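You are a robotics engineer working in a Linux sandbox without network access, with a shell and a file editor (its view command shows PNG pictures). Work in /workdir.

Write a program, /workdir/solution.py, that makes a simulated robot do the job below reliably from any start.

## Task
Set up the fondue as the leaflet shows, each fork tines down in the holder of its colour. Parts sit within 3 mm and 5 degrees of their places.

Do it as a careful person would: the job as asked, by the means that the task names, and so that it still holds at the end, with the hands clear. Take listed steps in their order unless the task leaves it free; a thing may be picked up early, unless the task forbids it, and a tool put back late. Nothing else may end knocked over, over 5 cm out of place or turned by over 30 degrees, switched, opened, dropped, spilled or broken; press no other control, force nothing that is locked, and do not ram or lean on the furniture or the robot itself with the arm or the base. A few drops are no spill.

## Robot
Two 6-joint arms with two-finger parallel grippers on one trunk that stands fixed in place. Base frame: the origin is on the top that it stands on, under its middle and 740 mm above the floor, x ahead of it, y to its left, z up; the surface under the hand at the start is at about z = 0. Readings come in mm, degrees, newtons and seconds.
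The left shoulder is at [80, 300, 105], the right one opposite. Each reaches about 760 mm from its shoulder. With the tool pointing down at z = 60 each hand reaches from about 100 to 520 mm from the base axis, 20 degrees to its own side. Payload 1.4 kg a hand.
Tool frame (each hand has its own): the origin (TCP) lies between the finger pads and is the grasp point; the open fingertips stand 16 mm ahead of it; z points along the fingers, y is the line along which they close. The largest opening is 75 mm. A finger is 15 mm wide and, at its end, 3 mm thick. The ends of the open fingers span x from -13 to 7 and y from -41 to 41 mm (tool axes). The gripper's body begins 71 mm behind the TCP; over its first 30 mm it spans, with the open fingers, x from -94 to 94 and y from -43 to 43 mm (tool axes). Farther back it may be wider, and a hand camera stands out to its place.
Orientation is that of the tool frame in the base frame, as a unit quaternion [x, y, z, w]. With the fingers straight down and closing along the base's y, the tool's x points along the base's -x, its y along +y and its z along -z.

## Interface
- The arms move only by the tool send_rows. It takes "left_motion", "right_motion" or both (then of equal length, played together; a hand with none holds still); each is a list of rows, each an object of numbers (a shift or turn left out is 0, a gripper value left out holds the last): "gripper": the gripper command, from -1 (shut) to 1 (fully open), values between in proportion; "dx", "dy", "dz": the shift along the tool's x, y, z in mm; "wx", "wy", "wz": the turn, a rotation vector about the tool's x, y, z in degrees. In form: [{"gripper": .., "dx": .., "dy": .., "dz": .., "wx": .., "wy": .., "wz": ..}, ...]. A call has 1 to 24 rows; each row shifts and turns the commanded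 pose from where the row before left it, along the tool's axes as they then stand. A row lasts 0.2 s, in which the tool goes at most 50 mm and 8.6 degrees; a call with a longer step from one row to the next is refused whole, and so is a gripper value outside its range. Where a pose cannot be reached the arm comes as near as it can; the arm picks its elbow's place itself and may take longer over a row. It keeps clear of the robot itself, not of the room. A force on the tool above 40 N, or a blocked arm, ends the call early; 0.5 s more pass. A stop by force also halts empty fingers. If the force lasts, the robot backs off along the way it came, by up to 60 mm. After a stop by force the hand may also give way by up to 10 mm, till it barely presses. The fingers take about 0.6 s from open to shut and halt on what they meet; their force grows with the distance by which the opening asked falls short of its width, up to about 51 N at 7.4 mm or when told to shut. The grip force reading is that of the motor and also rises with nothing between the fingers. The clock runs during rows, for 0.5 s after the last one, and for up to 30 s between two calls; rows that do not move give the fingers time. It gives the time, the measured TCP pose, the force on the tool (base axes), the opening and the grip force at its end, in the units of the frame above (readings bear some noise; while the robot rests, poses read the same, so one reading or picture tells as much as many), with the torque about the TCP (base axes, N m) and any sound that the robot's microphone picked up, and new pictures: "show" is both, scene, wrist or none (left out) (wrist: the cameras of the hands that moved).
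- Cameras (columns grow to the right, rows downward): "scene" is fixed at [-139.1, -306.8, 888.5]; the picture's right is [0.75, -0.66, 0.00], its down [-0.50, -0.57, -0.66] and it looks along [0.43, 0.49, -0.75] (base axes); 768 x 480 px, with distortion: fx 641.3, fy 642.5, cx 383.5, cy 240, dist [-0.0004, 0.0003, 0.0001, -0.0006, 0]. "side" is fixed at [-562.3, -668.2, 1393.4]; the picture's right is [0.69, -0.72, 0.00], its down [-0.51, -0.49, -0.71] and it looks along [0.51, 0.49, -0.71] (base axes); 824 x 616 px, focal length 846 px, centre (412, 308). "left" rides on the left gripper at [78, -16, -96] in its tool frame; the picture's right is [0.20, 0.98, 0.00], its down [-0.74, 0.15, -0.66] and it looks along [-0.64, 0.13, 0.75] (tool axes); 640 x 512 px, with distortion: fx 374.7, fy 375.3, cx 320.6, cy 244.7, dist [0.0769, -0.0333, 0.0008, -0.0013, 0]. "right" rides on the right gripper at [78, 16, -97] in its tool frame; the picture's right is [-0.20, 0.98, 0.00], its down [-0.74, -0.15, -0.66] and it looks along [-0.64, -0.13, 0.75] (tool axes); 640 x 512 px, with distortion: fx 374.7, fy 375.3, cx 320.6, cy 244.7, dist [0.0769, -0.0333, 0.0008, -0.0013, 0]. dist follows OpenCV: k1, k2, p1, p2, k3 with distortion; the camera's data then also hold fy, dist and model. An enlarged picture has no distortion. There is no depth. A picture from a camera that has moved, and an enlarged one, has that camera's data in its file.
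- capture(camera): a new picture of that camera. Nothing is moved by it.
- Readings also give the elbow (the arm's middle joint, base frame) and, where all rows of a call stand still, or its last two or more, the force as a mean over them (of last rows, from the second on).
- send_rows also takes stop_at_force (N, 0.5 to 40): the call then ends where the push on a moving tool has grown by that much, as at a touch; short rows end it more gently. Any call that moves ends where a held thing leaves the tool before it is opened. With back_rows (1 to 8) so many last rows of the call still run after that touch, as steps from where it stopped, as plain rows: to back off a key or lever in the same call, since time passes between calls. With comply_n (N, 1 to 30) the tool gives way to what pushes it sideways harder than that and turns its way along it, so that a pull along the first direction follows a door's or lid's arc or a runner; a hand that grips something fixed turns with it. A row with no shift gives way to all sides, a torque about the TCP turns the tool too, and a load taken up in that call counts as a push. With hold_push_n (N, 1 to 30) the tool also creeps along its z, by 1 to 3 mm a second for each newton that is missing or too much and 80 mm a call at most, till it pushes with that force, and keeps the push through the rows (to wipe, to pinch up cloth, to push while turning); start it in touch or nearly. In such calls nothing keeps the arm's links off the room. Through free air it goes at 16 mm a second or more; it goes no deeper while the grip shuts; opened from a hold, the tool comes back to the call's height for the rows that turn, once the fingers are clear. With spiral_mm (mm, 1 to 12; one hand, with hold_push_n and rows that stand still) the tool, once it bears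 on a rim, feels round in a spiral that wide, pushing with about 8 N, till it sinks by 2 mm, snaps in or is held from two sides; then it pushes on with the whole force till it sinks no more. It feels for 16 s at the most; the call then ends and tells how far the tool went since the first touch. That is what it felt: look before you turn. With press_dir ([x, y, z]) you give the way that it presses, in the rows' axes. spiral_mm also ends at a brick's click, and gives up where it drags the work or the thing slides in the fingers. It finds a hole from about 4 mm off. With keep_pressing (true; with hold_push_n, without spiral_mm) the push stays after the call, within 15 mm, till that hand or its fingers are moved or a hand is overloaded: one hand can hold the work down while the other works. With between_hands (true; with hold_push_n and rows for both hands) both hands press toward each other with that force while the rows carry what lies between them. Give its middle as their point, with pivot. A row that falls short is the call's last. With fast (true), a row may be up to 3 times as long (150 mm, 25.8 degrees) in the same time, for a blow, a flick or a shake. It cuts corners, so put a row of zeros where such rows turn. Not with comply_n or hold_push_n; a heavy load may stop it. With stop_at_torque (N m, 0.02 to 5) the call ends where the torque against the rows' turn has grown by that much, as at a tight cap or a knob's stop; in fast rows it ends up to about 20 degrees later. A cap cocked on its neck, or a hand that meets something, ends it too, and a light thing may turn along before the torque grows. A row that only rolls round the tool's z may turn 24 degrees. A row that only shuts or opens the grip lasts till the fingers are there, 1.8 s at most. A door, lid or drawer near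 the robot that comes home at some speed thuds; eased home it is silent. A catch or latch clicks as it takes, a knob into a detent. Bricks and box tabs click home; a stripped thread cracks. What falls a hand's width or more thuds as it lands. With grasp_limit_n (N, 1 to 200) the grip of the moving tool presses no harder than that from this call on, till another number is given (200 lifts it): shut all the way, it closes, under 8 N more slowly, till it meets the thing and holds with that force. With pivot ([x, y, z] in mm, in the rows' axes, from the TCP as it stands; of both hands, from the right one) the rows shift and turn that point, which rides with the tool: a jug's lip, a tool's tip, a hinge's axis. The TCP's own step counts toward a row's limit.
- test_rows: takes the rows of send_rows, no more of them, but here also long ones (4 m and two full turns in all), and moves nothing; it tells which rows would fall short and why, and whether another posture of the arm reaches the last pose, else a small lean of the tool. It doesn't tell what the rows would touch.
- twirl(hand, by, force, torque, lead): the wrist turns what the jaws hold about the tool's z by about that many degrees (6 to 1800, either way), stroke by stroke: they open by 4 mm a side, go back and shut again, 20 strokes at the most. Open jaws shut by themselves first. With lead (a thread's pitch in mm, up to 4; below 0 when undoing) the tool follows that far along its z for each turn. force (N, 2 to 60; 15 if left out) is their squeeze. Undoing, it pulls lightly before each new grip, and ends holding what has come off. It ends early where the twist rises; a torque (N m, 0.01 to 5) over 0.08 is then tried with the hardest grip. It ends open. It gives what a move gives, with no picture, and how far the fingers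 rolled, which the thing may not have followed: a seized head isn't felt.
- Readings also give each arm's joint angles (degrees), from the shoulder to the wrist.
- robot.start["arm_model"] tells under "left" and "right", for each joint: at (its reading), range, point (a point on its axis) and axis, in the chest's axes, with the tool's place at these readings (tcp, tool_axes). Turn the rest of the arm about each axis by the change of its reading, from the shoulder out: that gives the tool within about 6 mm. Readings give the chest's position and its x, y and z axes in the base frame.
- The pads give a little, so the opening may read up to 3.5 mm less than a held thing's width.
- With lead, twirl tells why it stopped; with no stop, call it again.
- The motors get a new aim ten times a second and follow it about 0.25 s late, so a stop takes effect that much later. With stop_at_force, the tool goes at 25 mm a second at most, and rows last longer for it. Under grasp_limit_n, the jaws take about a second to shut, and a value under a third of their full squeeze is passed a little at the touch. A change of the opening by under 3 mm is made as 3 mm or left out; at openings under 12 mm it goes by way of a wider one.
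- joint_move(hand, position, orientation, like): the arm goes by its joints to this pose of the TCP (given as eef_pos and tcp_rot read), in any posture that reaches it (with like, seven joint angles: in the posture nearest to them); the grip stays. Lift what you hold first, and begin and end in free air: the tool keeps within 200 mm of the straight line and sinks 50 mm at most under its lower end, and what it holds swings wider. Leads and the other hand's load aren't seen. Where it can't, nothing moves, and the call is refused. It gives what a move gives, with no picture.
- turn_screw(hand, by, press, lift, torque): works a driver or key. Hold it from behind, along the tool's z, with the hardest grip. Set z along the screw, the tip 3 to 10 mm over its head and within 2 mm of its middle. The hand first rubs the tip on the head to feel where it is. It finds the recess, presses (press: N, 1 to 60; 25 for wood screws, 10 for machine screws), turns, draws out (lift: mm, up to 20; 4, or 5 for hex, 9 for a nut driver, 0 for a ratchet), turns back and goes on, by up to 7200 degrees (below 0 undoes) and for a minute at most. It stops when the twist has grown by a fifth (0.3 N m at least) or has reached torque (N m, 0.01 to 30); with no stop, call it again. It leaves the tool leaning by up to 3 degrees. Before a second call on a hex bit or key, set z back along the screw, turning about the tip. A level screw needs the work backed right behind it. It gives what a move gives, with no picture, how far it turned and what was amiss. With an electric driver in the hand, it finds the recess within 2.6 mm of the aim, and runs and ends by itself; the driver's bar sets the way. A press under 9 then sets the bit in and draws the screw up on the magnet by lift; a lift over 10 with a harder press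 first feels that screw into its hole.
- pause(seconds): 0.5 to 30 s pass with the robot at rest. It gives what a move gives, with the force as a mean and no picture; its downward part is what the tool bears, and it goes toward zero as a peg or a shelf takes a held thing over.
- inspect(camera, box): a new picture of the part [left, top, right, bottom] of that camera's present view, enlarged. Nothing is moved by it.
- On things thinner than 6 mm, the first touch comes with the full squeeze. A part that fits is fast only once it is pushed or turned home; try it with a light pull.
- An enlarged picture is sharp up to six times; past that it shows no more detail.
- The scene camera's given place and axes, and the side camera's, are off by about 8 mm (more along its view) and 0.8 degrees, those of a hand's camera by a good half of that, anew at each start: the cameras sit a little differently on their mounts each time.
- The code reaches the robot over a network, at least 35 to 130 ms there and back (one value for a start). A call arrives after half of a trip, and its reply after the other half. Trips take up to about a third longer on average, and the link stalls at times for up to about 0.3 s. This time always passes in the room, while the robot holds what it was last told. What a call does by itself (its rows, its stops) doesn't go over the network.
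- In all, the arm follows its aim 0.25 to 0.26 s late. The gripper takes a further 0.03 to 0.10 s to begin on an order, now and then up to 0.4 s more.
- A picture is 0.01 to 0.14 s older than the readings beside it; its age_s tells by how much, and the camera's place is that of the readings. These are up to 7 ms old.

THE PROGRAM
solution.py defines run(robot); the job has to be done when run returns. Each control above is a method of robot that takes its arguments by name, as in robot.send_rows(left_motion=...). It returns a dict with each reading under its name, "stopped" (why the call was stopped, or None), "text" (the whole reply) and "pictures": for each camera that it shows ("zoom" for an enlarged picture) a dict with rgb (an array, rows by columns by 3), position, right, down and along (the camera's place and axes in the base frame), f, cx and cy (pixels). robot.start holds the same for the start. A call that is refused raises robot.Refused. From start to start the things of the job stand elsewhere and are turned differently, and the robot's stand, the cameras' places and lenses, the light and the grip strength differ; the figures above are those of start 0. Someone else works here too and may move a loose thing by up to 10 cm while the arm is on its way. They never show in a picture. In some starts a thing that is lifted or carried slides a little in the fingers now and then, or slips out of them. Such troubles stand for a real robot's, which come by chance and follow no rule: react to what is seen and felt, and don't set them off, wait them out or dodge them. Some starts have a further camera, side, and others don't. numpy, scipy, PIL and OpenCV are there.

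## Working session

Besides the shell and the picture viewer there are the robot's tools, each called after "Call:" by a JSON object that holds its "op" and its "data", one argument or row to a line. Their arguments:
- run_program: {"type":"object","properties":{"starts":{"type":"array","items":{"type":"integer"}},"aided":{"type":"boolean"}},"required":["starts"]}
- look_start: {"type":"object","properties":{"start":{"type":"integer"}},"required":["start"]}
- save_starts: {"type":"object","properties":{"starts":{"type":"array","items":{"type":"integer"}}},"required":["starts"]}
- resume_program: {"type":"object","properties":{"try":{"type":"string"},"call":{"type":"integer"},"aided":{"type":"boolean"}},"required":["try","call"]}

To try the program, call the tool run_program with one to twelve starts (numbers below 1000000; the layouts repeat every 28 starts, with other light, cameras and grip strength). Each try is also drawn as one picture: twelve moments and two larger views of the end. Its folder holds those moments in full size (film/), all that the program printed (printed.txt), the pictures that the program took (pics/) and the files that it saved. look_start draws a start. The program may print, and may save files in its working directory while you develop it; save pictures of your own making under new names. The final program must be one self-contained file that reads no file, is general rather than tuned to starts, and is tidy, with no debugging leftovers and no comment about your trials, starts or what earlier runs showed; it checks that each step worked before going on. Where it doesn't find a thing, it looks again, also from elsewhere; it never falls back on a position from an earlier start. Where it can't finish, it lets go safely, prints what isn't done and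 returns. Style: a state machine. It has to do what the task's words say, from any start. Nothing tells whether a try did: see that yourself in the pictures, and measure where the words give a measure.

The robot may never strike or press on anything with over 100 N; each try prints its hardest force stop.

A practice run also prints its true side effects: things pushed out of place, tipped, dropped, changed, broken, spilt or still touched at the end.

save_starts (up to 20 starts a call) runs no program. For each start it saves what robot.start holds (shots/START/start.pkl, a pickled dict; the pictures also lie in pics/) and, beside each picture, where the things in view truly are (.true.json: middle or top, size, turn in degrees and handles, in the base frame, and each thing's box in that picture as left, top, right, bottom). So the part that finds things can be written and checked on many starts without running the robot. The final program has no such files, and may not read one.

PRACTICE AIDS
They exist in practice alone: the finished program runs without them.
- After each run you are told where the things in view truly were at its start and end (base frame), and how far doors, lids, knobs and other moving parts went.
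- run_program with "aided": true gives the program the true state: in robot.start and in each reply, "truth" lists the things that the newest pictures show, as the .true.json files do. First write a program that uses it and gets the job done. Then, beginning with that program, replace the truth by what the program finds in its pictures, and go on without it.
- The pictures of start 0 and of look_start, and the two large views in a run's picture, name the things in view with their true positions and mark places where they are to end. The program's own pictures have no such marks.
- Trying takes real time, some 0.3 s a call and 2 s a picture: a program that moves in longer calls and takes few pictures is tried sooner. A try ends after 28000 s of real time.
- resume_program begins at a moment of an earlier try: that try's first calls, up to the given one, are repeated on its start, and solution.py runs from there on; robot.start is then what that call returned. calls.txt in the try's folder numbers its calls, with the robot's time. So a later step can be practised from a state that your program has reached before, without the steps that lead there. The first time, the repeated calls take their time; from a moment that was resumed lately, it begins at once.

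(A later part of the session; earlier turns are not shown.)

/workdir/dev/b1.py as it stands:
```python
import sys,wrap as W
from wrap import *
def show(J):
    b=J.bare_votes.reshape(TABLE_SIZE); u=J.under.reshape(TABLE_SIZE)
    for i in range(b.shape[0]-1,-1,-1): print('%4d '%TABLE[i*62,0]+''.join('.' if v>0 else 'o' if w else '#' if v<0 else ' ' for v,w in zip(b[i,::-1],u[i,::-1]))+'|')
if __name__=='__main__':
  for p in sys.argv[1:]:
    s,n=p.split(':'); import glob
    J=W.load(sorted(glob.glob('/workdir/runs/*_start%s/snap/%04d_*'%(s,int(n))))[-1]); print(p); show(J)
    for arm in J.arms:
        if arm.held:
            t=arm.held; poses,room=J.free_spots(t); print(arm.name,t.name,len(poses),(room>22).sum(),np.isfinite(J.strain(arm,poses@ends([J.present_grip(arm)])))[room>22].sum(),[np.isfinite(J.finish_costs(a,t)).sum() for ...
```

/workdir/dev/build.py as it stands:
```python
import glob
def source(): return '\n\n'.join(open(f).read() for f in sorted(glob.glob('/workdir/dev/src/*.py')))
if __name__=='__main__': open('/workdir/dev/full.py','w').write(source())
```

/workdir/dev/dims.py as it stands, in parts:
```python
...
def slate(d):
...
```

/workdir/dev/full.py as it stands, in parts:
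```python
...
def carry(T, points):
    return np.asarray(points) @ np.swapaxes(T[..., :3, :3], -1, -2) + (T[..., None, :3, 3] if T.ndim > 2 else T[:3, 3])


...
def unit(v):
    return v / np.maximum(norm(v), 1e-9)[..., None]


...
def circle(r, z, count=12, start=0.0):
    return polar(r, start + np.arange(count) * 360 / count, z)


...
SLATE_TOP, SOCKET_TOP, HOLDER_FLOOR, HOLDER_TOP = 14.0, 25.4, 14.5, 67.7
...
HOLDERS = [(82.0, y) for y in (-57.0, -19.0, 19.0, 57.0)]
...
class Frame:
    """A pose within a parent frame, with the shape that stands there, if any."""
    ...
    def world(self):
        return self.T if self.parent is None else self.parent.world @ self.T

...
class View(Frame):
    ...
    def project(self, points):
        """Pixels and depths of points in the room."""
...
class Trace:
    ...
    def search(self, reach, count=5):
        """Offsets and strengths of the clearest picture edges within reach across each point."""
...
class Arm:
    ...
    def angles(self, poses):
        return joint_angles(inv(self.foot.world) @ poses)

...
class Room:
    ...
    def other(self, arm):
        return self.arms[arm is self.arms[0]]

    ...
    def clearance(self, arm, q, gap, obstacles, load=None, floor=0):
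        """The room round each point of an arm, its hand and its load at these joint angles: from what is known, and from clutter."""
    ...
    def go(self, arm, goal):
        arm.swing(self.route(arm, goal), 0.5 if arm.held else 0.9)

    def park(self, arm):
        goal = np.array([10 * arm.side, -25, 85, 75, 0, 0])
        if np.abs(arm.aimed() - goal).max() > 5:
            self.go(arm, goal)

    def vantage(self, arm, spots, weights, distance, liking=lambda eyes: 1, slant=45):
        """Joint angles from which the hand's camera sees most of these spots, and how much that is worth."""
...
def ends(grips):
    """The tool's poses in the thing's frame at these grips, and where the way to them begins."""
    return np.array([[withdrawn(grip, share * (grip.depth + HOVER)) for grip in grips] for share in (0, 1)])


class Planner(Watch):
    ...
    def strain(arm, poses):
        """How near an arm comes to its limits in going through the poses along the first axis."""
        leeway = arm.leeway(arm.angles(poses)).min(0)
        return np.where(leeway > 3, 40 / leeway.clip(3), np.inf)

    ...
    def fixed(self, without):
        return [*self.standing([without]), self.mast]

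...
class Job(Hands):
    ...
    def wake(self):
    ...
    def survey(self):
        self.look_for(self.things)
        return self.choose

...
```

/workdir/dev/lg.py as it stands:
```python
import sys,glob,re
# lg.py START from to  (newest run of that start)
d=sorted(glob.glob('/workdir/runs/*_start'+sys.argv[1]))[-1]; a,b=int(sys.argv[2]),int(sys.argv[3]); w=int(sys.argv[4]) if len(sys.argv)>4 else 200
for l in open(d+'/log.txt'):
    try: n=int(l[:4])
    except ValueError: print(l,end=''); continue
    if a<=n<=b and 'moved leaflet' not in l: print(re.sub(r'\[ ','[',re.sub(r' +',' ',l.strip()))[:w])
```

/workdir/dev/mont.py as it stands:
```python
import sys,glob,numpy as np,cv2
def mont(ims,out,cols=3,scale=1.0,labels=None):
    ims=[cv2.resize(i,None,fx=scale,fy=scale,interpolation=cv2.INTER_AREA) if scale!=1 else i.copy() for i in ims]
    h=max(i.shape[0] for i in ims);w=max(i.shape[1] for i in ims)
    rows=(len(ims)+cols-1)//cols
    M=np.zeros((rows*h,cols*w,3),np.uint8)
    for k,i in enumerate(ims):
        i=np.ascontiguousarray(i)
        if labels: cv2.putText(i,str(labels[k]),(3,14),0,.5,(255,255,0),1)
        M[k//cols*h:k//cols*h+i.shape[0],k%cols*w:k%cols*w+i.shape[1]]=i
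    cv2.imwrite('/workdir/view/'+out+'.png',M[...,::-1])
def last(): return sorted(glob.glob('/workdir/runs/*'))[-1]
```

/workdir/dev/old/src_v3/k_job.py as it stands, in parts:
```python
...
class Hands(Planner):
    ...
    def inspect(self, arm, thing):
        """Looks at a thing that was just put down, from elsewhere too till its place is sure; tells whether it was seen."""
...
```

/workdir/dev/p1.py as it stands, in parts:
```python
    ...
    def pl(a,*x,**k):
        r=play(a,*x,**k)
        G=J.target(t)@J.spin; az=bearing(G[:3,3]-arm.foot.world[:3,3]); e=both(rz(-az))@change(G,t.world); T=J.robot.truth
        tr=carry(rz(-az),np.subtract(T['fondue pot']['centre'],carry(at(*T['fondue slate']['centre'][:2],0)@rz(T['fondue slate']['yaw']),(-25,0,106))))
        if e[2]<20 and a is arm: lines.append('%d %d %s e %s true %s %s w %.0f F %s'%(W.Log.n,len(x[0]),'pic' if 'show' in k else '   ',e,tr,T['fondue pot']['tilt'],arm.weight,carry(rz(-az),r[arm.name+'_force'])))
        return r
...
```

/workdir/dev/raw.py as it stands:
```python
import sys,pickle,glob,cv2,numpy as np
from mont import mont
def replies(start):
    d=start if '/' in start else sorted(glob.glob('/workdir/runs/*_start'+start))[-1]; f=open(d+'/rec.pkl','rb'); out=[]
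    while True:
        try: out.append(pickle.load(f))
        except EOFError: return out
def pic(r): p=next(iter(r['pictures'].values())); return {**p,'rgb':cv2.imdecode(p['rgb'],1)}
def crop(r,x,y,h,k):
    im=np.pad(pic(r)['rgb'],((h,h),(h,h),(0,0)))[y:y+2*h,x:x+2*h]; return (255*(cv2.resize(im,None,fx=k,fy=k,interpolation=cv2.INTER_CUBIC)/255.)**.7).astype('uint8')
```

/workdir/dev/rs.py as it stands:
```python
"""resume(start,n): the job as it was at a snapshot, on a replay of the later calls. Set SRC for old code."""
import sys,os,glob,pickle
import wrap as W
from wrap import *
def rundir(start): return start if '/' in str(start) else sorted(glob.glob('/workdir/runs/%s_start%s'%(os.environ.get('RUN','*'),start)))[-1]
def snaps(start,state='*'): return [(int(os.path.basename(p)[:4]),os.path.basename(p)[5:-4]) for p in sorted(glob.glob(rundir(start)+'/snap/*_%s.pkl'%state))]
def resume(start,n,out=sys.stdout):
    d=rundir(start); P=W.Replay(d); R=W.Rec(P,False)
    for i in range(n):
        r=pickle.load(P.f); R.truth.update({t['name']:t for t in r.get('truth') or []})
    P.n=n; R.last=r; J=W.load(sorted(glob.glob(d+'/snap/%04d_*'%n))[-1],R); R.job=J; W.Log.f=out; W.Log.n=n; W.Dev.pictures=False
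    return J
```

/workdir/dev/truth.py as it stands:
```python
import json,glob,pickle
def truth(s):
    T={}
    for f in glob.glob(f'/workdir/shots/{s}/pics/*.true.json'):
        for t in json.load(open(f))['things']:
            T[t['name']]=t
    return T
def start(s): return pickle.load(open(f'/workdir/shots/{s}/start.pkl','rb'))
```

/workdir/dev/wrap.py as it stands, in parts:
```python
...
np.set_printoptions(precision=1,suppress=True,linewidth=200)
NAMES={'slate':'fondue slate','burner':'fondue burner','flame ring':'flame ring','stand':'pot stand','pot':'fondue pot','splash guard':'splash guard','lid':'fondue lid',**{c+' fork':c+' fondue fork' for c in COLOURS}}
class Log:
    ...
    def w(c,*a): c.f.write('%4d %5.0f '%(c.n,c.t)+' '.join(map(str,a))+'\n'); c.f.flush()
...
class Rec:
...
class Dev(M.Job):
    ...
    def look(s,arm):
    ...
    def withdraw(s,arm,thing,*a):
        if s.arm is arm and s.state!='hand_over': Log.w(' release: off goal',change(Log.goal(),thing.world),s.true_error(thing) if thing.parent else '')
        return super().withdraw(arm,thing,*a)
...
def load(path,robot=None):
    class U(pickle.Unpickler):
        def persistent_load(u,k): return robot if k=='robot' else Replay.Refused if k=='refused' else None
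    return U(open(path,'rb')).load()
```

View /workdir/view/a.png

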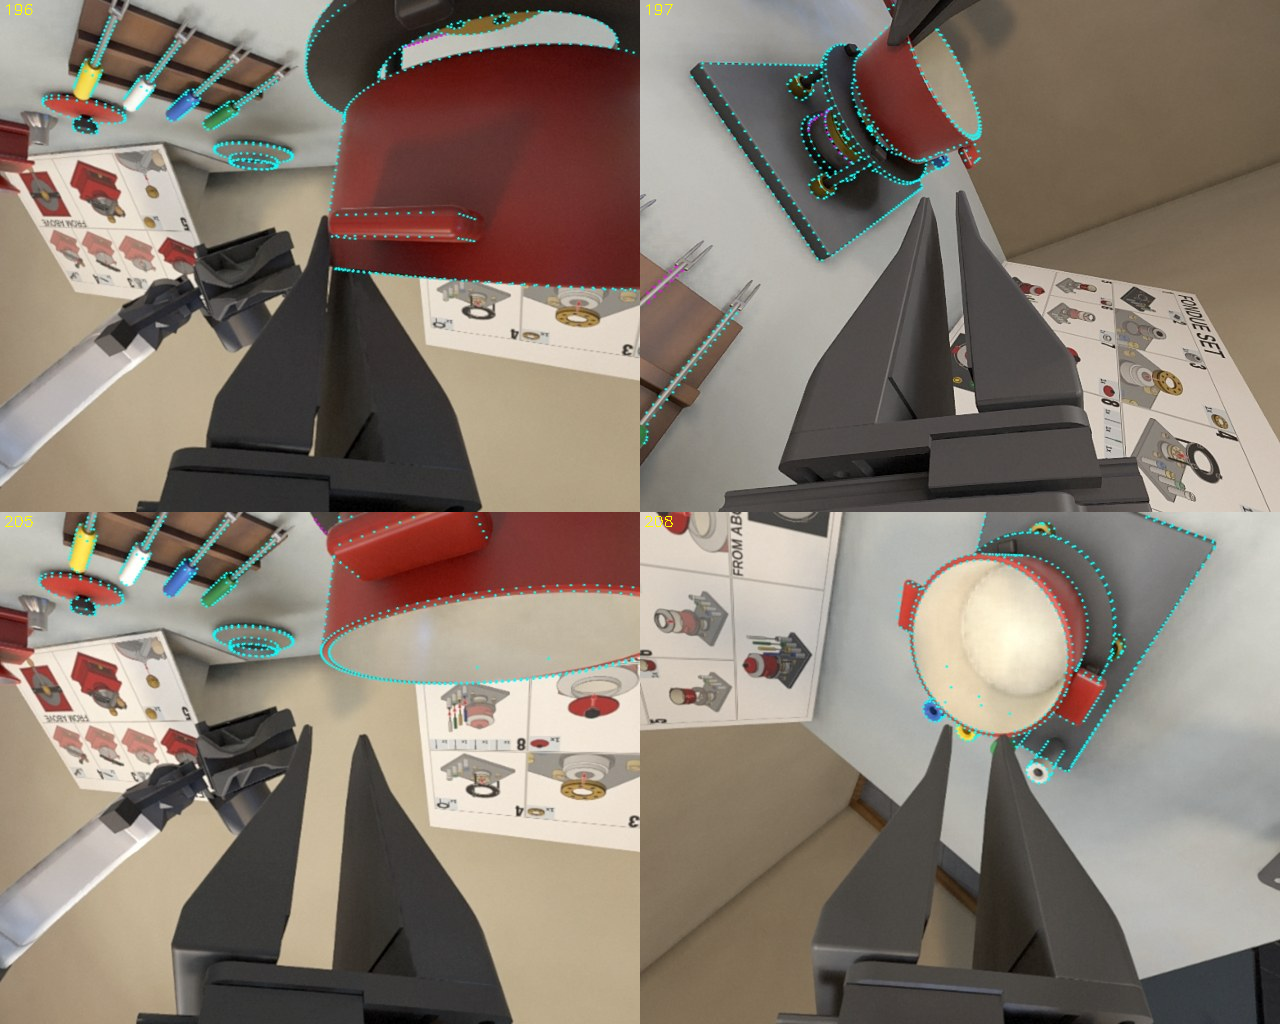

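```bash
cd /workdir/dev; for s in 44 46 51 53 57 59 60 61 63 66; do echo == $s; awk '/PICK .* fork/{f=1} f' ../runs/012_start$s/log.txt | grep -E " grasp .*fork| put .*fork|SETBACK (place|pick|hand)|MISFIT .*fork" | sed -E 's/ +/ /g; s/\[ /[/g; s/ at \[[^]]*\]//; s/MISFIT [a-z]* fork ([0-9.]*) .*abs/fit \1/; s/SETBACK [a-z_]* Setback the [a-z]* fork/!!/; s/ fork//; s/\.[0-9]([] ])/\1/g' | awk '{$2=""; printf "%s | ", $0; if($0~/fit|!!/) print ""}' | cut -c1-260 | head -9; done
```

```text
== 44
478  grasp right blue across tilt 12 q [29 49 61 71 -11 83] | 495  put right blue q [46. 22 109 -21 -29 -8] | 546  fit 0.86 [-0 -0 -0] TRUE [5. 0. -1.] tilt 5 | 
547  grasp right yellow across tilt 12 q [27 32 89 60 -11 82. ] | 558  put right yellow q [38 33 90 -6 -49 -19] | 594  fit 0.23 [-0 -0 -0] TRUE [-1. -1. 0.] tilt 0 | 
595  grasp right green across tilt 16 q [29 48 63 60 -13 83] | 608  put right green q [40 31 94 -16 -29 -9. ] | 646  fit 0.72 [-1. 0 1] TRUE [5. -1. -1.] tilt 5 | 
647  grasp right white across tilt 10 q [34 28 92 49 2 88] | 
== 46
466  grasp right blue offer tilt 10 q [49 33 86 55 7 -47] | 483  grasp left blue take tilt 85 q [-47 1 140 -45 -38. -70] | 501  put left blue q [2 3 96 55 -1 -4] | 539  !! does not go down | 
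544  put left blue q [5 -6 111 36 4 -4] | 592  fit 0.58 [0 0 -0] TRUE [4. -0 -1. ] tilt 3 | 
594  grasp right yellow offer tilt 3 q [53 29 92. 61 1 -42] | 615  grasp left yellow take tilt 104 q [-29 0 134 -60 27 76] | 637  put left yellow q [4 -5 105 53 -1. -2] | 669  !! is not in the hand as it should be | 
674  put left yellow q [4. -9 110 49 -1 -2] | 704  fit 0.91 [0 -1. -0] TRUE [-3 4 -1. ] tilt 5 | 
705  grasp right green offer tilt 20 q [49 33 88 45 14 -49] | 728  grasp left green take tilt 96 q [-37 5 127 -50 38 88] | 752  put left green q [6 -10 108 58 0 -0] | 785  fit 0.48 [0 -1. -1. ] TRUE [0 -0 0. ] tilt 0 | 
786  grasp right white across tilt 23 q [29 33 91 70. -19 113] | 803  put right white q [75 49 65 -8 27 8] | 858  fit 1.02 [1 0. 0] TRUE [-6 0 -1. ] tilt 5 | 
858  !! does not sit right | 
862  grasp left white take tilt 25 q [7 -20 116. 61 8 30] | 877  put left white q [8 -21 117 57 1 2. ] | 919  !! is not in the hand as it should be | 
923  put left white q [9 -20 116 58 1 2] | 963  fit 0.25 [0 -0 -0] TRUE [-1. 0 0. ] tilt 1 | 
== 51
569  grasp right blue across tilt 27 q [34 30 88 46 -22 -53] | 585  put right blue q [38 44 71 48 -58 108. ] | 622  fit 0.31 [-0 0. -0] TRUE [0. 0. 0.] tilt 1 | 
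623  grasp left yellow across tilt 23 q [-61 49 62 71 -22. 22] | 640  put left yellow q [-25 -25 154 -20. 0 -0] | 679  !! does not go down | 
683  put left yellow q [-46 -12 152 -35. -49 -11] | 696  !! is not in the hand as it should be | 
701  put left yellow q [-50 -4. 142 -21 -68. -24. ] | 737  !! is not to be seen in its place | 
745  grasp right yellow offer tilt 20 q [47 37 78 48 -12 -66] | 767  grasp left yellow take tilt 71 q [-14 -7. 137 -18 28 -52] | 786  put left yellow q [-27 5 95 54 -4 -10] | 818  fit 0.71 [1 -0 -0] TRUE [-2. 3. 0.] tilt 3 | 
820  grasp right green across tilt 17 q [28 29 94 41 -8 115] | 840  put right green q [44 24 106 -22 -23 -6] | 887  fit 0.56 [-1 1. -0] TRUE [-1. 0. 0.] tilt 1 | 
888  grasp right white across tilt 16 q [29 33 88 63 -15 113] | 904  put right white q [47 26 103 -24. -1 0] | 958  fit 0.46 [-1 0 -0] TRUE [0. -1. 0.] tilt 0 | 
== 53
401  grasp right blue across tilt 13 q [26 44 71 60 -12 112] | 422  put right blue q [41 28 101 -21 -18 -4] | 464  !! does not go down | 
468  put right blue q [46 26 103 -22 -0 2] | 510  fit 0.32 [0 -0 -0] TRUE [0. 0. 0.] tilt 0 | 
511  grasp left yellow across tilt 23 q [-55 56 48 76 -22 27] | 526  put left yellow q [4 26 90 59 73 85] | 579  fit 0.14 [0 0 -0] TRUE [1. 1. 0.] tilt 1 | 
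580  grasp right green offer tilt 20 q [42. 54 53 59 13 -53] | 603  grasp left green take tilt 93 q [-72 -14 129 -27. 2 71] | 627  put left green q [-12 15 81. 57 0 1] | 660  fit 0.48 [-0 -0 -1] TRUE [-1. 2. 0.] tilt 1 | 
661  grasp left white across tilt 10 q [-46 50 54 66 -5 39] | 
== 57
383  grasp left blue across tilt 16 q [-32. 33 88 57 -15 57] | 403  !! is not in the hand as it should be | 
405  put left blue q [-9 -38 151 37 -72 -57] | 453  fit 0.69 [0 1 -0] TRUE [0 4 0. ] tilt 2 | 
455  grasp left yellow across tilt 16 q [-37 20 106 52 -15 52] | 477  !! is not in the hand as it should be | 
479  put left yellow q [-19 -50 156 33 -69 -47] | 522  !! does not go down | 
== 59
600  grasp right blue across tilt 11 q [42 33 82 57 -9 -52. ] | 612  put right blue q [35 60 53 52 -74 104] | 650  fit 0.55 [0 0 -0] TRUE [3. 2. 0.] tilt 3 | 
651  grasp left yellow across tilt 10 q [-60 35 81 57 -6 24] | 669  put left yellow q [-44 -1 152 -52 -55 -7] | 691  !! does not go down | 
696  put left yellow q [-44 3 154 -66 -56 -1] | 734  !! is not to be seen in its place | 
763  SETBACK pick Setback no hand can get at the yellow | 765  SETBACK pick Setback no hand can get at the yellow | 767  SETBACK pick Setback no hand can get at the yellow | 769  SETBACK pick Setback no hand can get at the yellow | 771  SETBACK pick Setback no
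== 60
525  grasp right blue across tilt 12 q [38 35 79 56 -9 -40] | 544  put right blue q [34 59 56 50 -73 105. ] | 590  fit 0.42 [0 0 -0] TRUE [1. 1. 0.] tilt 1 | 
591  grasp left yellow across tilt 23 q [-63 42 73 62 -22 33] | 595  !! is not where it was | 
600  grasp left yellow across tilt 23 q [-63 42 73 62 -22 33] | 603  !! is not where it was | 
609  grasp left yellow across tilt 10 q [-57 34 82 54 -4 43] | 627  put left yellow q [-43 3 152. -60 -53 -3] | 663  !! is not in the hand as it should be | 
== 61
337  grasp right blue across tilt 16 q [33 20 103 41 -2. -45] | 352  put right blue q [32 57. 58 62 -73 91] | 376  SETBACK place Stopped stopped in row 6 (right hand): the arm was blocked (forearm on something outside); the commanded pose is now the measured o
446  grasp right yellow across tilt 23 q [31 30 90 65 -22 -45. ] | 462  put right yellow q [36. 57 60 46 -74 106] | 500  fit 0.52 [0 -1 -0] TRUE [4. -1 0. ] tilt 3 | 
501  grasp right green offer tilt 20 q [37 31 91 46 16 -42] | 520  grasp left green take tilt 69 q [-30 -34 122 23 11 47] | 542  put left green q [-18 -3 103 53 2 4. ] | 582  fit 0.82 [1 -1 -0] TRUE [-4 1 -1. ] tilt 4 | 
583  grasp left white across tilt 20 q [-60 47 62 54 -12 42] | 604  put left white q [18 -5 168 -76 66 -3] | 643  fit 0.79 [-0 -0 -0] TRUE [4 2 0. ] tilt 4 | 
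658  fit 0.85 [0 0 -0] TRUE [-5 -1 0. ] tilt 4 | 
658  fit 0.59 [-0 -1. -0] TRUE [4. -1 0. ] tilt 3 | 
658  fit 0.86 [1 -1 -0] TRUE [-4 1 -1. ] tilt 4 | 
658  fit 0.77 [-0 -0 -0] TRUE [4 2 0. ] tilt 4 | 
== 63
461  grasp right blue across tilt 12 q [25 27. 96 53 -11 106] | 476  put right blue q [70 21 108 -23. 9. 3] | 525  fit 0.99 [0 -2 -0] TRUE [0 4 -1. ] tilt 5 | 
526  grasp right yellow across tilt 11 q [29 13. 115 48. -10 110] | 541  put right yellow q [56 18 113 -22 -32 -10] | 579  fit 0.62 [-0 -0 -0] TRUE [1 -4 -1. ] tilt 4 | 
580  grasp right green across tilt 11 q [24 34 84 58 -10 106] | 597  put right green q [53 12 119 -19 -35 -12] | 631  fit 0.62 [-0 0 -0] TRUE [2 3 0. ] tilt 4 | 
632  grasp right white across tilt 33 q [37 5 125 19 -14 -62] | 650  put right white q [40 34 86 51 -59 98] | 693  fit 0.32 [-0 0 -0. ] TRUE [-0 0 0. ] tilt 1 | 
702  fit 0.99 [0 -1 0] TRUE [0 4 -1. ] tilt 5 | 
702  fit 0.73 [-0 0 0] TRUE [1 -4 -1. ] tilt 4 | 
702  fit 0.75 [-0 -0 0] TRUE [2 3 0. ] tilt 4 | 
702  fit 0.25 [-0 0 -0] TRUE [-0 0 0. ] tilt 1 | 
== 66
371  grasp left blue across tilt 16 q [-21 33 87 55 -15 67] | 387  put left blue q [36 -8 141 -16 51 20] | 410  !! does not go down | 
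415  put left blue q [36 -7 143 -21 52 19] | 467  fit 0.78 [0 1 -0] TRUE [-3. -4. 0.] tilt 4 | 
469  grasp left yellow across tilt 16 q [-26 19 107 49 -14 63] | 487  put left yellow q [-4. 2 128 -8 -56 -27] | 539  fit 4.17 [-10 6 0] TRUE [-9. 2. -1.] tilt 7 | 
539  !! does not sit right | 
543  grasp left yellow across tilt 79 q [-6 9 125 -11 -70 -33] | 559  put left yellow q [-5 9 119 5 -66 -40] | 591  fit 0.48 [-1 0 -0] TRUE [-1. -0. 0.] tilt 0 | 
593  grasp left green across tilt 24 q [-21 33 89 43 -19 68] | 612  put left green q [-4 16 107 12 -64 -43. ] | 657  fit 0.74 [0 1 -0] TRUE [0. -5. 0.] tilt 4 | 
659  grasp left white across tilt 16 q [-23 26 98 51 -14 65] | 672  put left white q [-2 18 113 -16 -56 -21] | 704  fit 0.29 [0 0 -0] TRUE [1. -1. 0.] tilt 0 | 
718  fit 0.86 [0 1 -0] TRUE [-3. -4. -1.] tilt 4 | 
726  fit 0.57 [-1 -0 -0] TRUE [-2. -0. 0.] tilt 0 | 
```

```bash
cd /workdir/dev; cat > f1.py <<'E'
from raw import *
import re
for s in '44 46 51 53 57 59 60 61 63 66'.split():
    R=None; kind=None
    for l in open('/workdir/runs/012_start%s/log.txt'%s):
        m=re.search(r'grasp (\w+) (\w+) fork (\w+)',l)
        if m: kind=m.groups()
        if 'release: off' in l and kind and 'TRUE' in l:
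            n=int(l[:4]); R=R or replies(s); out=[]
            for k in(n-1,n,n+1,n+2,n+3,len(R)-1):
                T={}
                for r in R[:k+1]: T.update({t['name']:t for t in r.get('truth') or []})
                f,b=T[kind[1]+' fondue fork'],T['fondue slate']; a=np.radians(b['yaw']); h=np.array([82,dict(blue=-57,yellow=-19,green=19,white=57)[kind[1]]])
                p=np.array(b['centre'][:2])+np.array([[np.cos(a),-np.sin(a)],[np.sin(a),np.cos(a)]])@h
                out.append('%3.0f,%3.0f,%2.0f/%d'%(*(np.array(f['centre'][:2])-p),f['centre'][2],f['tilt']))
            print(s,n,kind[0][0],kind[1][:3],kind[2][:4],' | '.join(out),'yaw',f['yaw'],'bel',re.search(r'goal (\[.*?\])',l).group(1))
E
python f1.py
```

```text
44 534 r blu acro   1,  1,93/1 |   0,  1,93/1 |   0, -5,92/5 |   0, -5,92/5 |   0, -5,92/5 |   0, -5,92/5 yaw -172.0 bel [-0.2  0.8  0.2 -0.1  0.8  0.1]
44 584 r yel acro   0,  1,93/1 |   1,  1,93/1 |  -2,  1,93/1 |  -1,  1,93/0 |  -1,  1,93/0 |  -1,  1,93/0 yaw -158.0 bel [ 0.4  0.8  2.1 -0.3  0.2 -0.3]
44 634 r gre acro   0,  1,93/1 |   0,  0,93/1 |  -1, -5,92/5 |  -1, -5,92/5 |  -1, -5,92/5 |  -1, -5,92/5 yaw 180.0 bel [ 1.   0.5 -0.2  0.  -0.2  0.1]
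46 582 l blu take  -1, -0,93/0 |  -1, -0,93/0 |  -0,  3,92/3 |   1,  4,92/3 |   1,  4,92/3 |   3, -3,93/4 yaw 164.0 bel [-0.7  0.1  0.6 -0.1  0.5  0.1]
46 695 l yel take  -1, -0,93/1 |  -1, -0,93/1 |  -5, -3,92/5 |  -5, -3,92/5 |  -5, -3,92/5 |  -6, -3,92/5 yaw -62.0 bel [ 0.4  0.6 -0.2  0.2  0.2 -0.1]
46 773 l gre take   1,  0,93/0 |   1,  0,93/0 |   1,  0,93/0 |   1,  0,93/0 |   1,  0,93/0 |   3, -1,93/3 yaw -76.0 bel [ 1.7  0.8 -0.2 -0.1 -0.3  0.2]
46 848 r whi acro   0,  0,93/1 |   0,  0,93/1 |  -2, -6,92/5 |  -2, -6,92/5 |  -2, -6,92/5 |  -1, -1,93/1 yaw -151.0 bel [ 0.5  1.   0.3  0.4  0.  -0.1]
46 951 l whi take  -1, -1,93/0 |  -1, -1,93/1 |  -1, -1,93/1 |  -1, -1,93/1 |  -1, -1,93/1 |  -1, -1,93/1 yaw -151.0 bel [-1.7 -0.2 -0.3  0.   0.7 -0.2]
51 613 r blu acro  -1,  0,93/0 |   0,  0,93/1 |   0,  0,93/1 |   0,  0,93/1 |   0,  0,93/1 |   0, -5,92/5 yaw -142.0 bel [-0.   0.6 -0.4  0.2 -0.1  0.1]
51 727 l yel acro   9, 10,97/9 |   9, 10,96/9 | -12,-20,93/178 | -17,-20,93/174 | -18,-20,93/174 |   4,  2,93/4 yaw -152.0 bel [-0.3  5.  -0.   0.9  0.2  0.8]
51 808 l yel take   0, -1,93/0 |   0, -1,93/0 |   3,  1,93/3 |   3,  2,93/3 |   3,  2,93/3 |   4,  2,93/4 yaw -152.0 bel [ 1.2 -1.   0.3 -0.2 -0.1 -0.2]
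51 877 r gre acro   0,  1,93/1 |   0,  1,93/1 |   0,  1,93/1 |   0,  1,93/1 |   0,  1,93/1 |  -1,  5,92/4 yaw 170.0 bel [ 1.   0.9 -0.3  0.1 -0.1  0. ]
51 945 r whi acro  -1,  0,93/0 |  -1,  0,93/1 |  -1,  0,93/0 |  -1,  0,93/0 |  -1,  0,93/0 |  -1,  1,93/0 yaw 120.0 bel [-0.6 -0.8  0.9 -0.4  0.3 -0.2]
53 499 r blu acro   1,  0,93/1 |   1,  0,93/1 |   1,  0,93/0 |   0,  0,93/0 |   0,  0,93/0 |   1,  0,93/0 yaw 158.0 bel [ 0.6 -0.6  0.1  0.   0.1 -0. ]
53 569 l yel acro   0,  1,93/0 |   0,  1,93/0 |   0,  1,93/0 |   1,  1,93/1 |   1,  1,93/1 |   0,  1,93/0 yaw 8.0 bel [ 0.2  0.2 -0.4 -0.1 -0.1  0.1]
53 650 l gre take  -1,  1,93/0 |  -1,  0,93/0 |  -1,  2,93/1 |  -1,  2,93/1 |  -1,  2,93/1 |  -1,  2,93/1 yaw -114.0 bel [-1.2  0.   0.6  0.   0.5  0.1]
57 442 l blu acro   1, -1,93/0 |   1, -1,93/0 |   1, -4,93/2 |   1, -4,93/2 |   1, -4,93/2 |   1, -4,93/2 yaw -176.0 bel [ 1.4 -1.9 -0.2 -0.7 -0.4 -0. ]
59 641 r blu acro   0, -1,93/1 |   0, -2,93/1 |   2, -3,93/3 |   2, -3,93/3 |   2, -3,93/3 |   1, -5,92/5 yaw -165.0 bel [ 0.8 -0.9 -0.5  0.3 -0.1  0. ]
59 725 l yel acro   6,  3,96/11 |   6,  3,96/11 |  23, -7,24/104 |  23, -7,24/104 |  23, -7,24/104 |  23, -7,24/104 yaw -18.0 bel [ 3.   0.1  1.8 -0.7 -1.8  0.2]
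60 581 r blu acro   0, -1,93/0 |   0, -1,93/1 |   1, -1,93/1 |   1, -1,93/1 |   1, -1,93/1 |   3, -3,92/4 yaw -145.0 bel [ 1.4 -0.8 -0.9  0.1 -0.4 -0.2]
61 374 r blu acro   2,  1,93/1 |   2,  1,93/1 |   4, -2,92/4 |   4, -2,92/4 |   4, -2,92/4 |  -5, -2,93/4 yaw -152.0 bel [ 0.6  0.5 -0.4  0.3  0.3  0.1]
61 435 r blu acro  -0,  1,93/1 |   1,  1,93/1 |   1,  1,93/1 |   1,  1,93/1 |   1,  1,93/1 |  -5, -2,93/4 yaw -152.0 bel [-0.3  0.5  0.4 -0.2 -0.2  0.1]
61 491 r yel acro   1, -1,93/0 |   1, -2,93/1 |   4, -1,93/3 |   4, -1,93/3 |   4, -1,93/3 |   4, -1,93/3 yaw -105.0 bel [ 0.2 -0.4 -0.1  0.4  0.3  0.2]
61 572 l gre take   0, -0,93/0 |   0, -0,93/0 |  -5,  1,92/4 |  -5,  1,92/4 |  -5,  1,92/4 |  -5,  1,92/4 yaw -104.0 bel [ 1.1 -0.7 -0.2 -0.2 -0.3 -0.1]
61 633 l whi acro  -0, -1,93/0 |  -0, -1,93/0 |   3,  1,93/3 |   4,  3,93/4 |   4,  3,93/4 |   4,  3,93/4 yaw 43.0 bel [-1.7  1.2 -1.2  0.8  0.3 -0.2]
63 515 r blu acro  -0,  1,93/0 |  -0,  1,93/0 |  -0, -5,92/5 |  -0, -5,92/5 |  -0, -5,92/5 |  -0, -5,92/5 yaw 176.0 bel [-0.3  1.9 -0.9  0.9  0.5 -0. ]
63 569 r yel acro   1,  0,93/0 |   1,  0,93/0 |  -2,  4,92/4 |  -2,  4,92/4 |  -2,  4,92/4 |  -2,  4,92/4 yaw -156.0 bel [0.5 0.2 0.1 0.  0.1 0.1]
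63 621 r gre acro  -0, -1,93/0 |  -0, -1,93/1 |  -4, -3,93/4 |  -2, -4,93/4 |  -2, -4,93/4 |  -2, -4,93/4 yaw -154.0 bel [ 0.3 -1.  -0.4 -0.  -0.1  0.1]
63 684 r whi acro   1,  0,94/0 |   1, -1,93/1 |   1, -1,93/1 |   1, -1,93/1 |   1, -1,93/1 |   1, -1,93/1 yaw -140.0 bel [ 0.4  0.1  0.5  0.4  0.2 -0.1]
66 456 l blu acro   0,  1,93/0 |   0,  1,93/0 |  -5,  0,92/4 |  -4,  3,93/4 |  -4,  3,93/4 |  -4,  3,92/4 yaw 92.0 bel [ 0.8  0.8 -0.8  0.  -0.1  0.2]
66 527 l yel acro   2,  9,95/6 |   2,  9,95/6 |   2,  9,92/7 |   2,  9,92/7 |   2,  9,92/7 |   0,  2,93/0 yaw 173.0 bel [ 0.2 -1.9  1.2 -0.8 -0.7  0.4]
66 579 l yel acro  -1,  2,93/0 |  -1,  2,93/0 |   0,  1,93/0 |   0,  1,93/0 |   0,  1,93/0 |   0,  2,93/0 yaw 173.0 bel [-0.9 -2.2 -1.1 -1.2  0.   0.1]
66 647 l gre acro   0,  0,93/0 |   0,  0,93/0 |  -4,  1,93/3 |  -5,  0,93/4 |  -5,  0,93/4 |  -5,  0,93/4 yaw 157.0 bel [ 0.5 -0.6 -0.5 -0.3  0.  -0.4]
66 692 l whi acro  -1,  0,93/1 |  -1, -1,93/0 |  -1, -1,93/0 |  -1, -1,93/0 |  -1, -1,93/0 |  -1, -1,93/0 yaw 164.0 bel [ 0.6 -0.9  0.1 -0.5 -0.1  0.1]
```

```bash
cd /workdir/dev; ls ../runs/003_start2/pics | head -50; ls ../runs/006_start0 ../runs/004_start0/pics | head -60; python - <<'E'
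from truth import *
T=truth(0); print(T['blue fondue fork']); print(T['fondue slate']); print(T['fondue pot'])
E
```

```text
000_left.json
000_left.png
000_right.json
000_right.png
000_scene.json
000_scene.png
000_side.json
000_side.png
001_zoom.json
001_zoom.png
002_zoom.json
002_zoom.png
003_zoom.json
003_zoom.png
004_zoom.json
004_zoom.png
005_zoom.json
005_zoom.png
006_zoom.json
006_zoom.png
007_zoom.json
007_zoom.png
008_zoom.json
008_zoom.png
../runs/004_start0/pics:
000_left.json
000_left.png
000_right.json
000_right.png
000_scene.json
000_scene.png
000_side.json
000_side.png
019_left.json
019_left.png
020_left.json
020_left.png
021_zoom.json
021_zoom.png

../runs/006_start0:
calls.txt
film
film.png
log.pkl
pics
printed.txt
solution.py
{'name': 'blue fondue fork', 'centre': [449.0, -1.0, 15.0], 'size': [12.0, 12.0, 157.0], 'yaw': 2.0, 'tilt': 87, 'foot_top_z': [2.0, 27.0]}
{'name': 'fondue slate', 'centre': [423.0, 213.0, 34.0], 'size': [210.0, 160.0, 68.0], 'yaw': -94.0, 'tilt': 0, 'foot_top_z': [0.0, 68.0], 'box': [-22, -29, 425, 247]}
{'name': 'fondue pot', 'centre': [602.0, -53.0, 28.0], 'size': [106.0, 140.0, 56.0], 'yaw': -90.0, 'tilt': 0, 'foot_top_z': [0.0, 56.0]}
```

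```bash
cd /workdir/dev; cat ../solution.py; cat > ex6.py <<'E'
"""close-ups with zoom of the fork heads, the holders and the pot"""
from wrap import *
import wrap as W
def run(robot):
    W.Log.f=open('log.txt','w'); R=W.Rec(robot,False); J=W.Dev(R); J.wake(); J.survey(); out=[]
    def shot(tag,spot,dist,liking,slant,half=50):
        spots=spot+circle(6,0,6)
        (q,_),arm=max(((J.vantage(a,spots,np.ones(6),dist,liking,slant),a) for a in J.arms),key=lambda e:e[0][1])
        if q is None: W.Log.w('none',tag); return
        J.park(J.other(arm)); J.go(arm,q); J.look(arm); v=J.lastview; p=v.project(spot[None])[0][0]
        z=robot.inspect(camera=arm.name,box=[int(p[0]-half),int(p[1]-half*.8),int(p[0]+half),int(p[1]+half*.8)])
        out.append(dict(tag=tag,zoom=z['pictures']['zoom'],pic=R.last['pictures'][arm.name],cam=v.world,things={t.name:t.world for t in J.things},truth=R.truth,text=z['text'])); pickle.dump(out,open('shots.pkl','wb'))
    f=J.forks[0]; head=lambda:carry(f.world,(0,0,12))
    for d in((0,0,1),(1,0,1),(-1,0,1)):
        d=unit(np.array(d,float)); shot('head',head(),170,lambda e:np.exp(6*(unit(e-head())@d-1)),60)
    h=lambda:carry(J.slate.world,(*HOLDERS[1],HOLDER_TOP))
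    shot('hole',h(),170,lambda e:np.exp(60*(unit(e-h())[:,2]-1)),10,40)
    shot('hole',h(),170,lambda e:np.exp(-((unit(e-h())[:,2]-.8)/.1)**2),50,40)
    pot=J.stack[3]
    shot('pot',carry(pot.world,(0,0,40)),260,lambda e:np.exp(-((unit(e-pot.world[:3,3])[:,2]-.5)/.15)**2),75,110)
E
cat > ../solution.py <<'E'
import sys
sys.path.insert(0, '/workdir/dev')
from ex6 import run
E
```

```text
import sys
sys.path.insert(0, '/workdir/dev')
from wrap import run
```

Call:
{"op": "run_program", "data": {
  "starts": [0],
  "aided": true
}}

```text
start 0: the program ran to its end; ended at 102 s after 50 calls; force stops 0; side effects: none; picture: runs/013_start0/film.png
truly, at the start (base frame, mm): fondue slate middle [423.0, 213.0, 34.0], turned -94.0 degrees; blue fondue fork middle [449.0, -1.0, 15.0], turned 2.0 degrees; yellow fondue fork middle [377.0, -3.0, 15.0], turned 2.0 degrees; green fondue fork middle [485.0, 0.0, 15.0], turned 2.0 degrees; white fondue fork middle [413.0, -2.0, 15.0], turned 2.0 degrees; fondue burner middle [271.0, 310.0, 16.0], turned -168.0 degrees; flame ring middle [287.0, 451.0, 6.0], turned 90.0 degrees; pot stand middle [493.0, 435.0, 36.0], turned -92.0 degrees; fondue pot middle [602.0, -53.0, 28.0], turned -90.0 degrees; splash guard middle [508.0, -186.0, 12.0], turned -91.0 degrees; fondue lid middle [287.0, -15.0, 15.0], turned 153.0 degrees; new cone middle [288.0, -286.0, 17.0], turned -90.0 degrees; crank nut middle [236.0, -406.0, 125.0], turned -90.0 degrees; bridge bar middle [236.0, -406.0, 93.0], turned -90.0 degrees; leaflet middle [448.0, -497.0, 133.0], turned -110.0 degrees; coffee mill middle [236.0, -406.0, 63.0], turned -90.0 degrees
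truly, at the end (base frame, mm): fondue slate middle [423.0, 213.0, 34.0], turned -94.0 degrees; blue fondue fork middle [449.0, -1.0, 15.0], turned 2.0 degrees; yellow fondue fork middle [377.0, -3.0, 15.0], turned 2.0 degrees; green fondue fork middle [485.0, 0.0, 15.0], turned 2.0 degrees; white fondue fork middle [413.0, -2.0, 15.0], turned 2.0 degrees; fondue burner middle [271.0, 310.0, 16.0], turned -168.0 degrees; flame ring middle [287.0, 451.0, 6.0], turned 90.0 degrees; pot stand middle [493.0, 435.0, 36.0], turned -92.0 degrees; fondue pot middle [602.0, -53.0, 28.0], turned -90.0 degrees; splash guard middle [508.0, -186.0, 12.0], turned -91.0 degrees; fondue lid middle [287.0, -15.0, 15.0], turned 153.0 degrees; fork rest middle [432.0, -9.0, 6.0], turned -88.0 degrees; crank nut middle [236.0, -406.0, 125.0], turned -90.0 degrees; mill crank middle [196.0, -406.0, 121.0], turned -180.0 degrees; bridge bar middle [236.0, -406.0, 93.0], turned -90.0 degrees; coffee mill middle [236.0, -406.0, 63.0], turned -90.0 degrees
```

```bash
cd /workdir/dev; python - <<'E'
from wrap import *
from mont import mont
S=pickle.load(open('../runs/013_start0/shots.pkl','rb'))
for s in S: z=s['zoom']; print(s['tag'],z['rgb'].shape,{k:v for k,v in z.items() if k!='rgb'},s['pic']['along'],s['pic']['f'])
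mont([s['zoom']['rgb'] for s in S],'a',3,.85)
E
```

```text
head (512, 640, 3) {'position': array([446.7,  57.7, 218.6]), 'right': array([-1. , -0.2, -0. ]), 'down': array([-0.2,  0.9,  0.4]), 'along': array([-0.1,  0.4, -0.9]), 'f': 2413.0, 'cx': 285.2, 'cy': 1163.0, 'age_s': 0.078} [-0.1  0.4 -0.9] 374.7
head (512, 640, 3) {'position': array([449.1,  45.3, 226.7]), 'right': array([-1. , -0.2, -0. ]), 'down': array([-0.2,  0.9,  0.4]), 'along': array([-0. ,  0.4, -0.9]), 'f': 2407.0, 'cx': 195.7, 'cy': 985.4, 'age_s': 0.094} [-0.   0.4 -0.9] 374.7
head (512, 640, 3) {'position': array([314.1,  76.2, 164.4]), 'right': array([0.5, 0.7, 0.5]), 'down': array([ 0.3, -0.7,  0.7]), 'along': array([ 0.8, -0.2, -0.5]), 'f': 2413.0, 'cx': 419.3, 'cy': 1093.5, 'age_s': 0.101} [ 0.8 -0.2 -0.5] 374.7
hole (512, 640, 3) {'position': array([408.2, 130.5, 229.6]), 'right': array([ 0.9, -0.5, -0. ]), 'down': array([-0.5, -0.8,  0.4]), 'along': array([-0.2, -0.3, -0.9]), 'f': 3031.2, 'cx': 395.9, 'cy': 1676.7, 'age_s': 0.092} [-0.2 -0.3 -0.9] 374.7
hole (512, 640, 3) {'position': array([307.5, 132.2, 225.1]), 'right': array([0.7, 0.5, 0.5]), 'down': array([ 0.2, -0.8,  0.5]), 'along': array([ 0.7, -0.2, -0.7]), 'f': 3012.6, 'cx': 284.4, 'cy': 1248.1, 'age_s': 0.077} [ 0.7 -0.2 -0.7] 374.7
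pot (512, 640, 3) {'position': array([323.5, -18.9, 172.3]), 'right': array([0.1, 1. , 0.1]), 'down': array([ 0.2, -0.1,  1. ]), 'along': array([ 1. , -0.1, -0.2]), 'f': 1096.9, 'cx': 324.1, 'cy': 523.0, 'age_s': 0.078} [ 1.  -0.1 -0.2] 374.7
```

View /workdir/view/a.png

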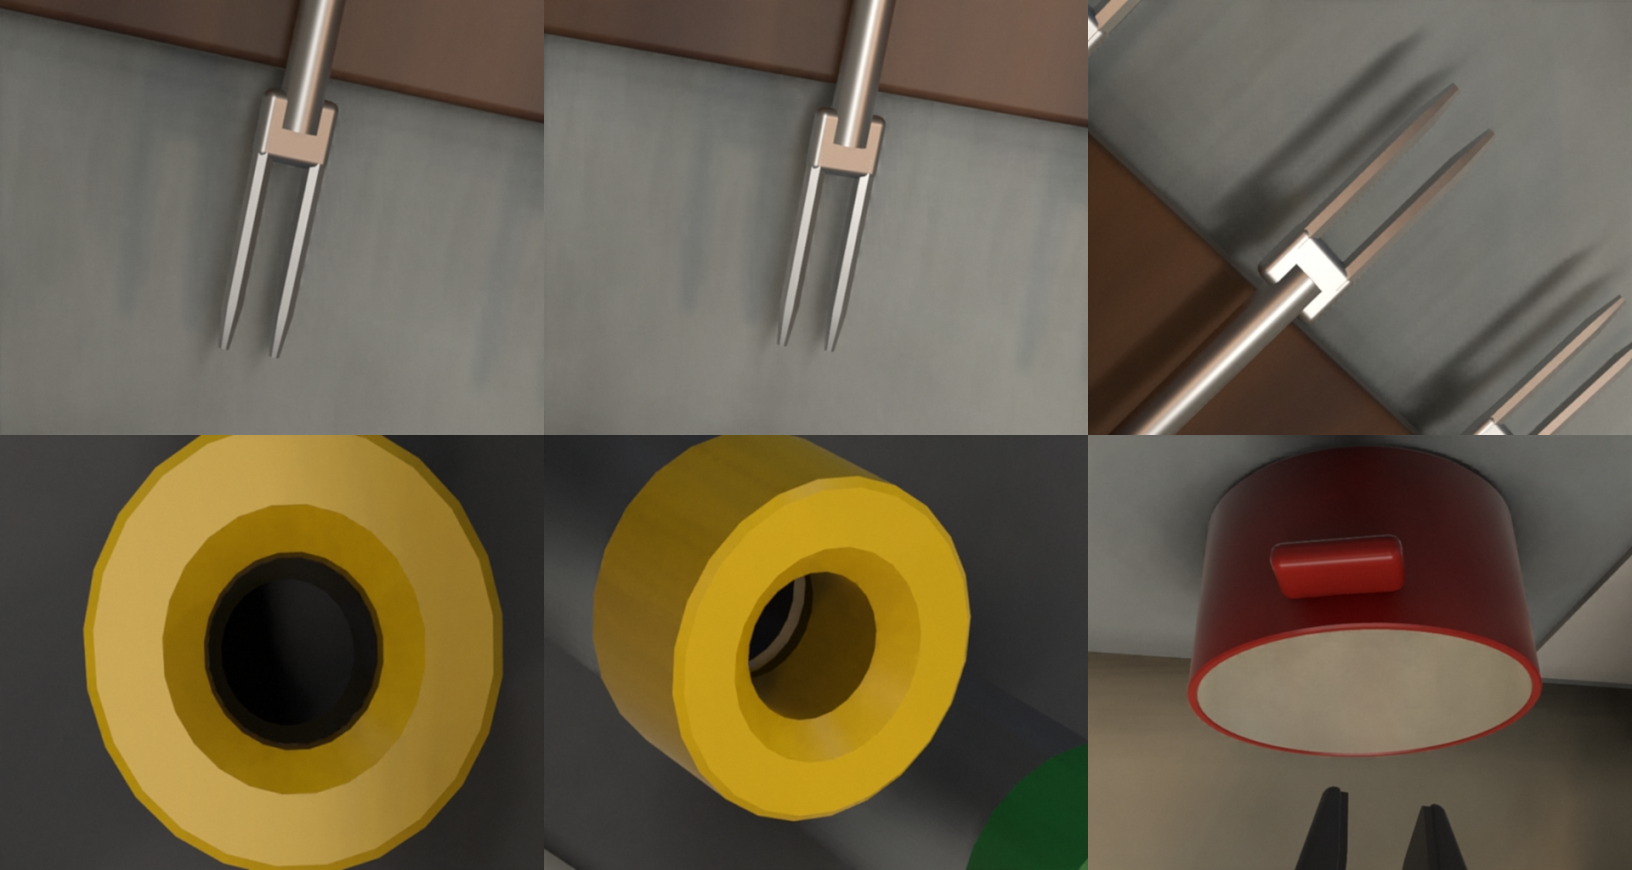

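```bash
cd /workdir/dev; cat > b2.py <<'E'
from rs import *
from b1 import show
J=resume(54,53); t=J.thing; print(t.name,t.world[:3,3],[(x.name,x.world[:3,3].round()) for x in J.things[:7]])
T=J.robot.truth; print({k:v['centre'] for k,v in T.items()})
arm=J.arms[0]; P=t.world@ends(t.grips); st=J.strain(arm,P); print('reach',np.isfinite(st).sum())
for o in [*J.fixed(t),Frame(t.world,shape=t.shape)]:
    r=np.min([J.clearance(arm,arm.angles(p[np.isfinite(st)]),75,[o])[0].min(1) for p in P],0); print(getattr(o,'name','x'),np.sort(r)[-5:],(r>.3).sum())
r=np.min([J.clearance(arm,arm.angles(p[np.isfinite(st)]),75,J.fixed(t))[0].min(1) for p in P],0); print(np.sort(r)[-8:])
E
python b2.py; python lg.py 61 352 380 260 | grep -v -E "settle|vague"; sed -n '370,378p' ../runs/012_start61/calls.txt | cut -c1-200
```

```text
burner [341.2 230.1   0.2] [('slate', array([364., 214.,  -0.])), ('burner', array([341., 230.,   0.])), ('flame ring', array([400., 412.,  -0.])), ('stand', array([536., 426.,   0.])), ('pot', array([597., -58.,   0.])), ('splash guard', array([ 503., -195.,   -0.])), ('lid', array([240., -32.,  -0.]))]
{'fondue slate': [366.0, 216.0, 34.0], 'blue fondue fork': [453.0, -2.0, 15.0], 'yellow fondue fork': [381.0, 3.0, 15.0], 'green fondue fork': [489.0, -5.0, 15.0], 'white fondue fork': [417.0, 0.0, 15.0], 'fondue burner': [386.0, 521.0, 16.0], 'flame ring': [396.0, 413.0, 6.0], 'pot stand': [537.0, 427.0, 36.0], 'fondue pot': [598.0, -54.0, 28.0], 'splash guard': [504.0, -191.0, 12.0], 'fondue lid': [240.0, -29.0, 15.0], 'new cone': [288.0, -286.0, 17.0], 'crank nut': [236.0, -406.0, 125.0], 'bridge bar': [236.0, -406.0, 93.0], 'leaflet': [694.0, 232.0, 133.0], 'coffee mill': [236.0, -406.0, 63.0], 'mill crank': [196.0, -406.0, 121.0], 'fork rest': [436.0, -8.0,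 6.0]}
reach 102
slate [-3.3 -3.3 -3.3 -3.3 -3.3] 0
flame ring [9.2 9.2 9.2 9.2 9.2] 90
stand [9.2 9.2 9.2 9.2 9.2] 90
pot [9.2 9.2 9.2 9.2 9.2] 90
splash guard [9.2 9.2 9.2 9.2 9.2] 90
lid [9.2 9.2 9.2 9.2 9.2] 90
blue fork [9.2 9.2 9.2 9.2 9.2] 90
yellow fork [9.2 9.2 9.2 9.2 9.2] 90
green fork [9.2 9.2 9.2 9.2 9.2] 90
white fork [9.2 9.2 9.2 9.2 9.2] 90
x [9.2 9.2 9.2 9.2 9.2] 90
x [9.2 9.2 9.2 9.2 9.2] 90
[-3.3 -3.3 -3.3 -3.3 -3.3 -3.3 -3.3 -3.3]
352 568 look r gap 10.4 slate 115/0.82; blue 58/0.90 [0.5 -0.9 -2.7 -1.8 0.3 -0.6]; err [9.1 -12.6 1.1] tilt 85.5/87; serr [15.6 -7.6 0.6]
352 568 PLACE blue fork
352 568 put right blue fork at [378.7 117.5 15.1] q [32.2 57. 58.8 62.8 -73.2 91.5]
356 584 look r gap 10.0 slate 156/0.95; blue 54/0.94 [1.3 -2.2 -1.9 -1.7 -1.2 0.8]; err [13.4 -10.1 0.2] tilt 3.1/2; serr [15.6 -7.7 0.6]
359 590 look l gap 9.2 slate 162/0.81; blue 68/0.94 [-0.5 0.5 0.9 0.8 0.7 -0.2]; err [13.8 -10.5 1.1] tilt 2.1/2; serr [15.7 -7.7 0.6]
364 595 look r gap 10.0 slate 176/0.94; blue 55/0.93 [0.6 -0.7 -0.7 -0.5 -0.6 0.4]; err [13.5 -10.4 0.2] tilt 0.6/0; serr [15.7 -7.7 0.6]
365 596 look l gap 9.2 slate 153/0.84; blue 70/0.91 [-0.6 0.7 0.6 0.7 0.6 -0.2]; err [13.7 -10.5 0.9] tilt 0.3/0; serr [15.7 -7.7 0.6]
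372 605 look r gap 10.0 slate 288/0.88; blue 55/0.87 [0.5 -0.1 -0.1 -0.2 -0.3 -0. ]; err [13.9 -10.6 0.3] tilt 0.2/1; serr [15.7 -7.7 0.6]
373 606 look l gap 9.2 slate 151/0.87; blue 50/0.88 [-0.2 0.3 -0.1 0.1 0.1 -0. ]; err [13.8 -10.5 0.1] tilt 0.4/1; serr [15.7 -7.7 0.6]
374 608 release: off goal [0.6 0.5 -0.4 0.3 0.3 0.1] TRUE [2. 0.8 0. ] tilt 1
376 612 STOPPED right stopped in row 6 (right hand): the arm was blocked (forearm on something outside); the commanded pose is now the measured one [-11.2, -0.6, 1.4]
376 612 SETBACK place Stopped stopped in row 6 (right hand): the arm was blocked (forearm on something outside); the commanded pose is now the measured one
376 612 RECOVER blue fork
379 616 PICK blue fork
380 619 grasp right blue fork across tilt 75 at [380.4 105.2 123.7] q [38.1 22.6 108. -16.3 -51.5 -18.6]
370 603.0 s send_rows
371 603.8 s send_rows
372 604.8 s send_rows
373 606.3 s send_rows
374 607.7 s send_rows
375 609.7 s send_rows
376 611.9 s send_rows
377 612.9 s send_rows
378 613.9 s send_rows
```

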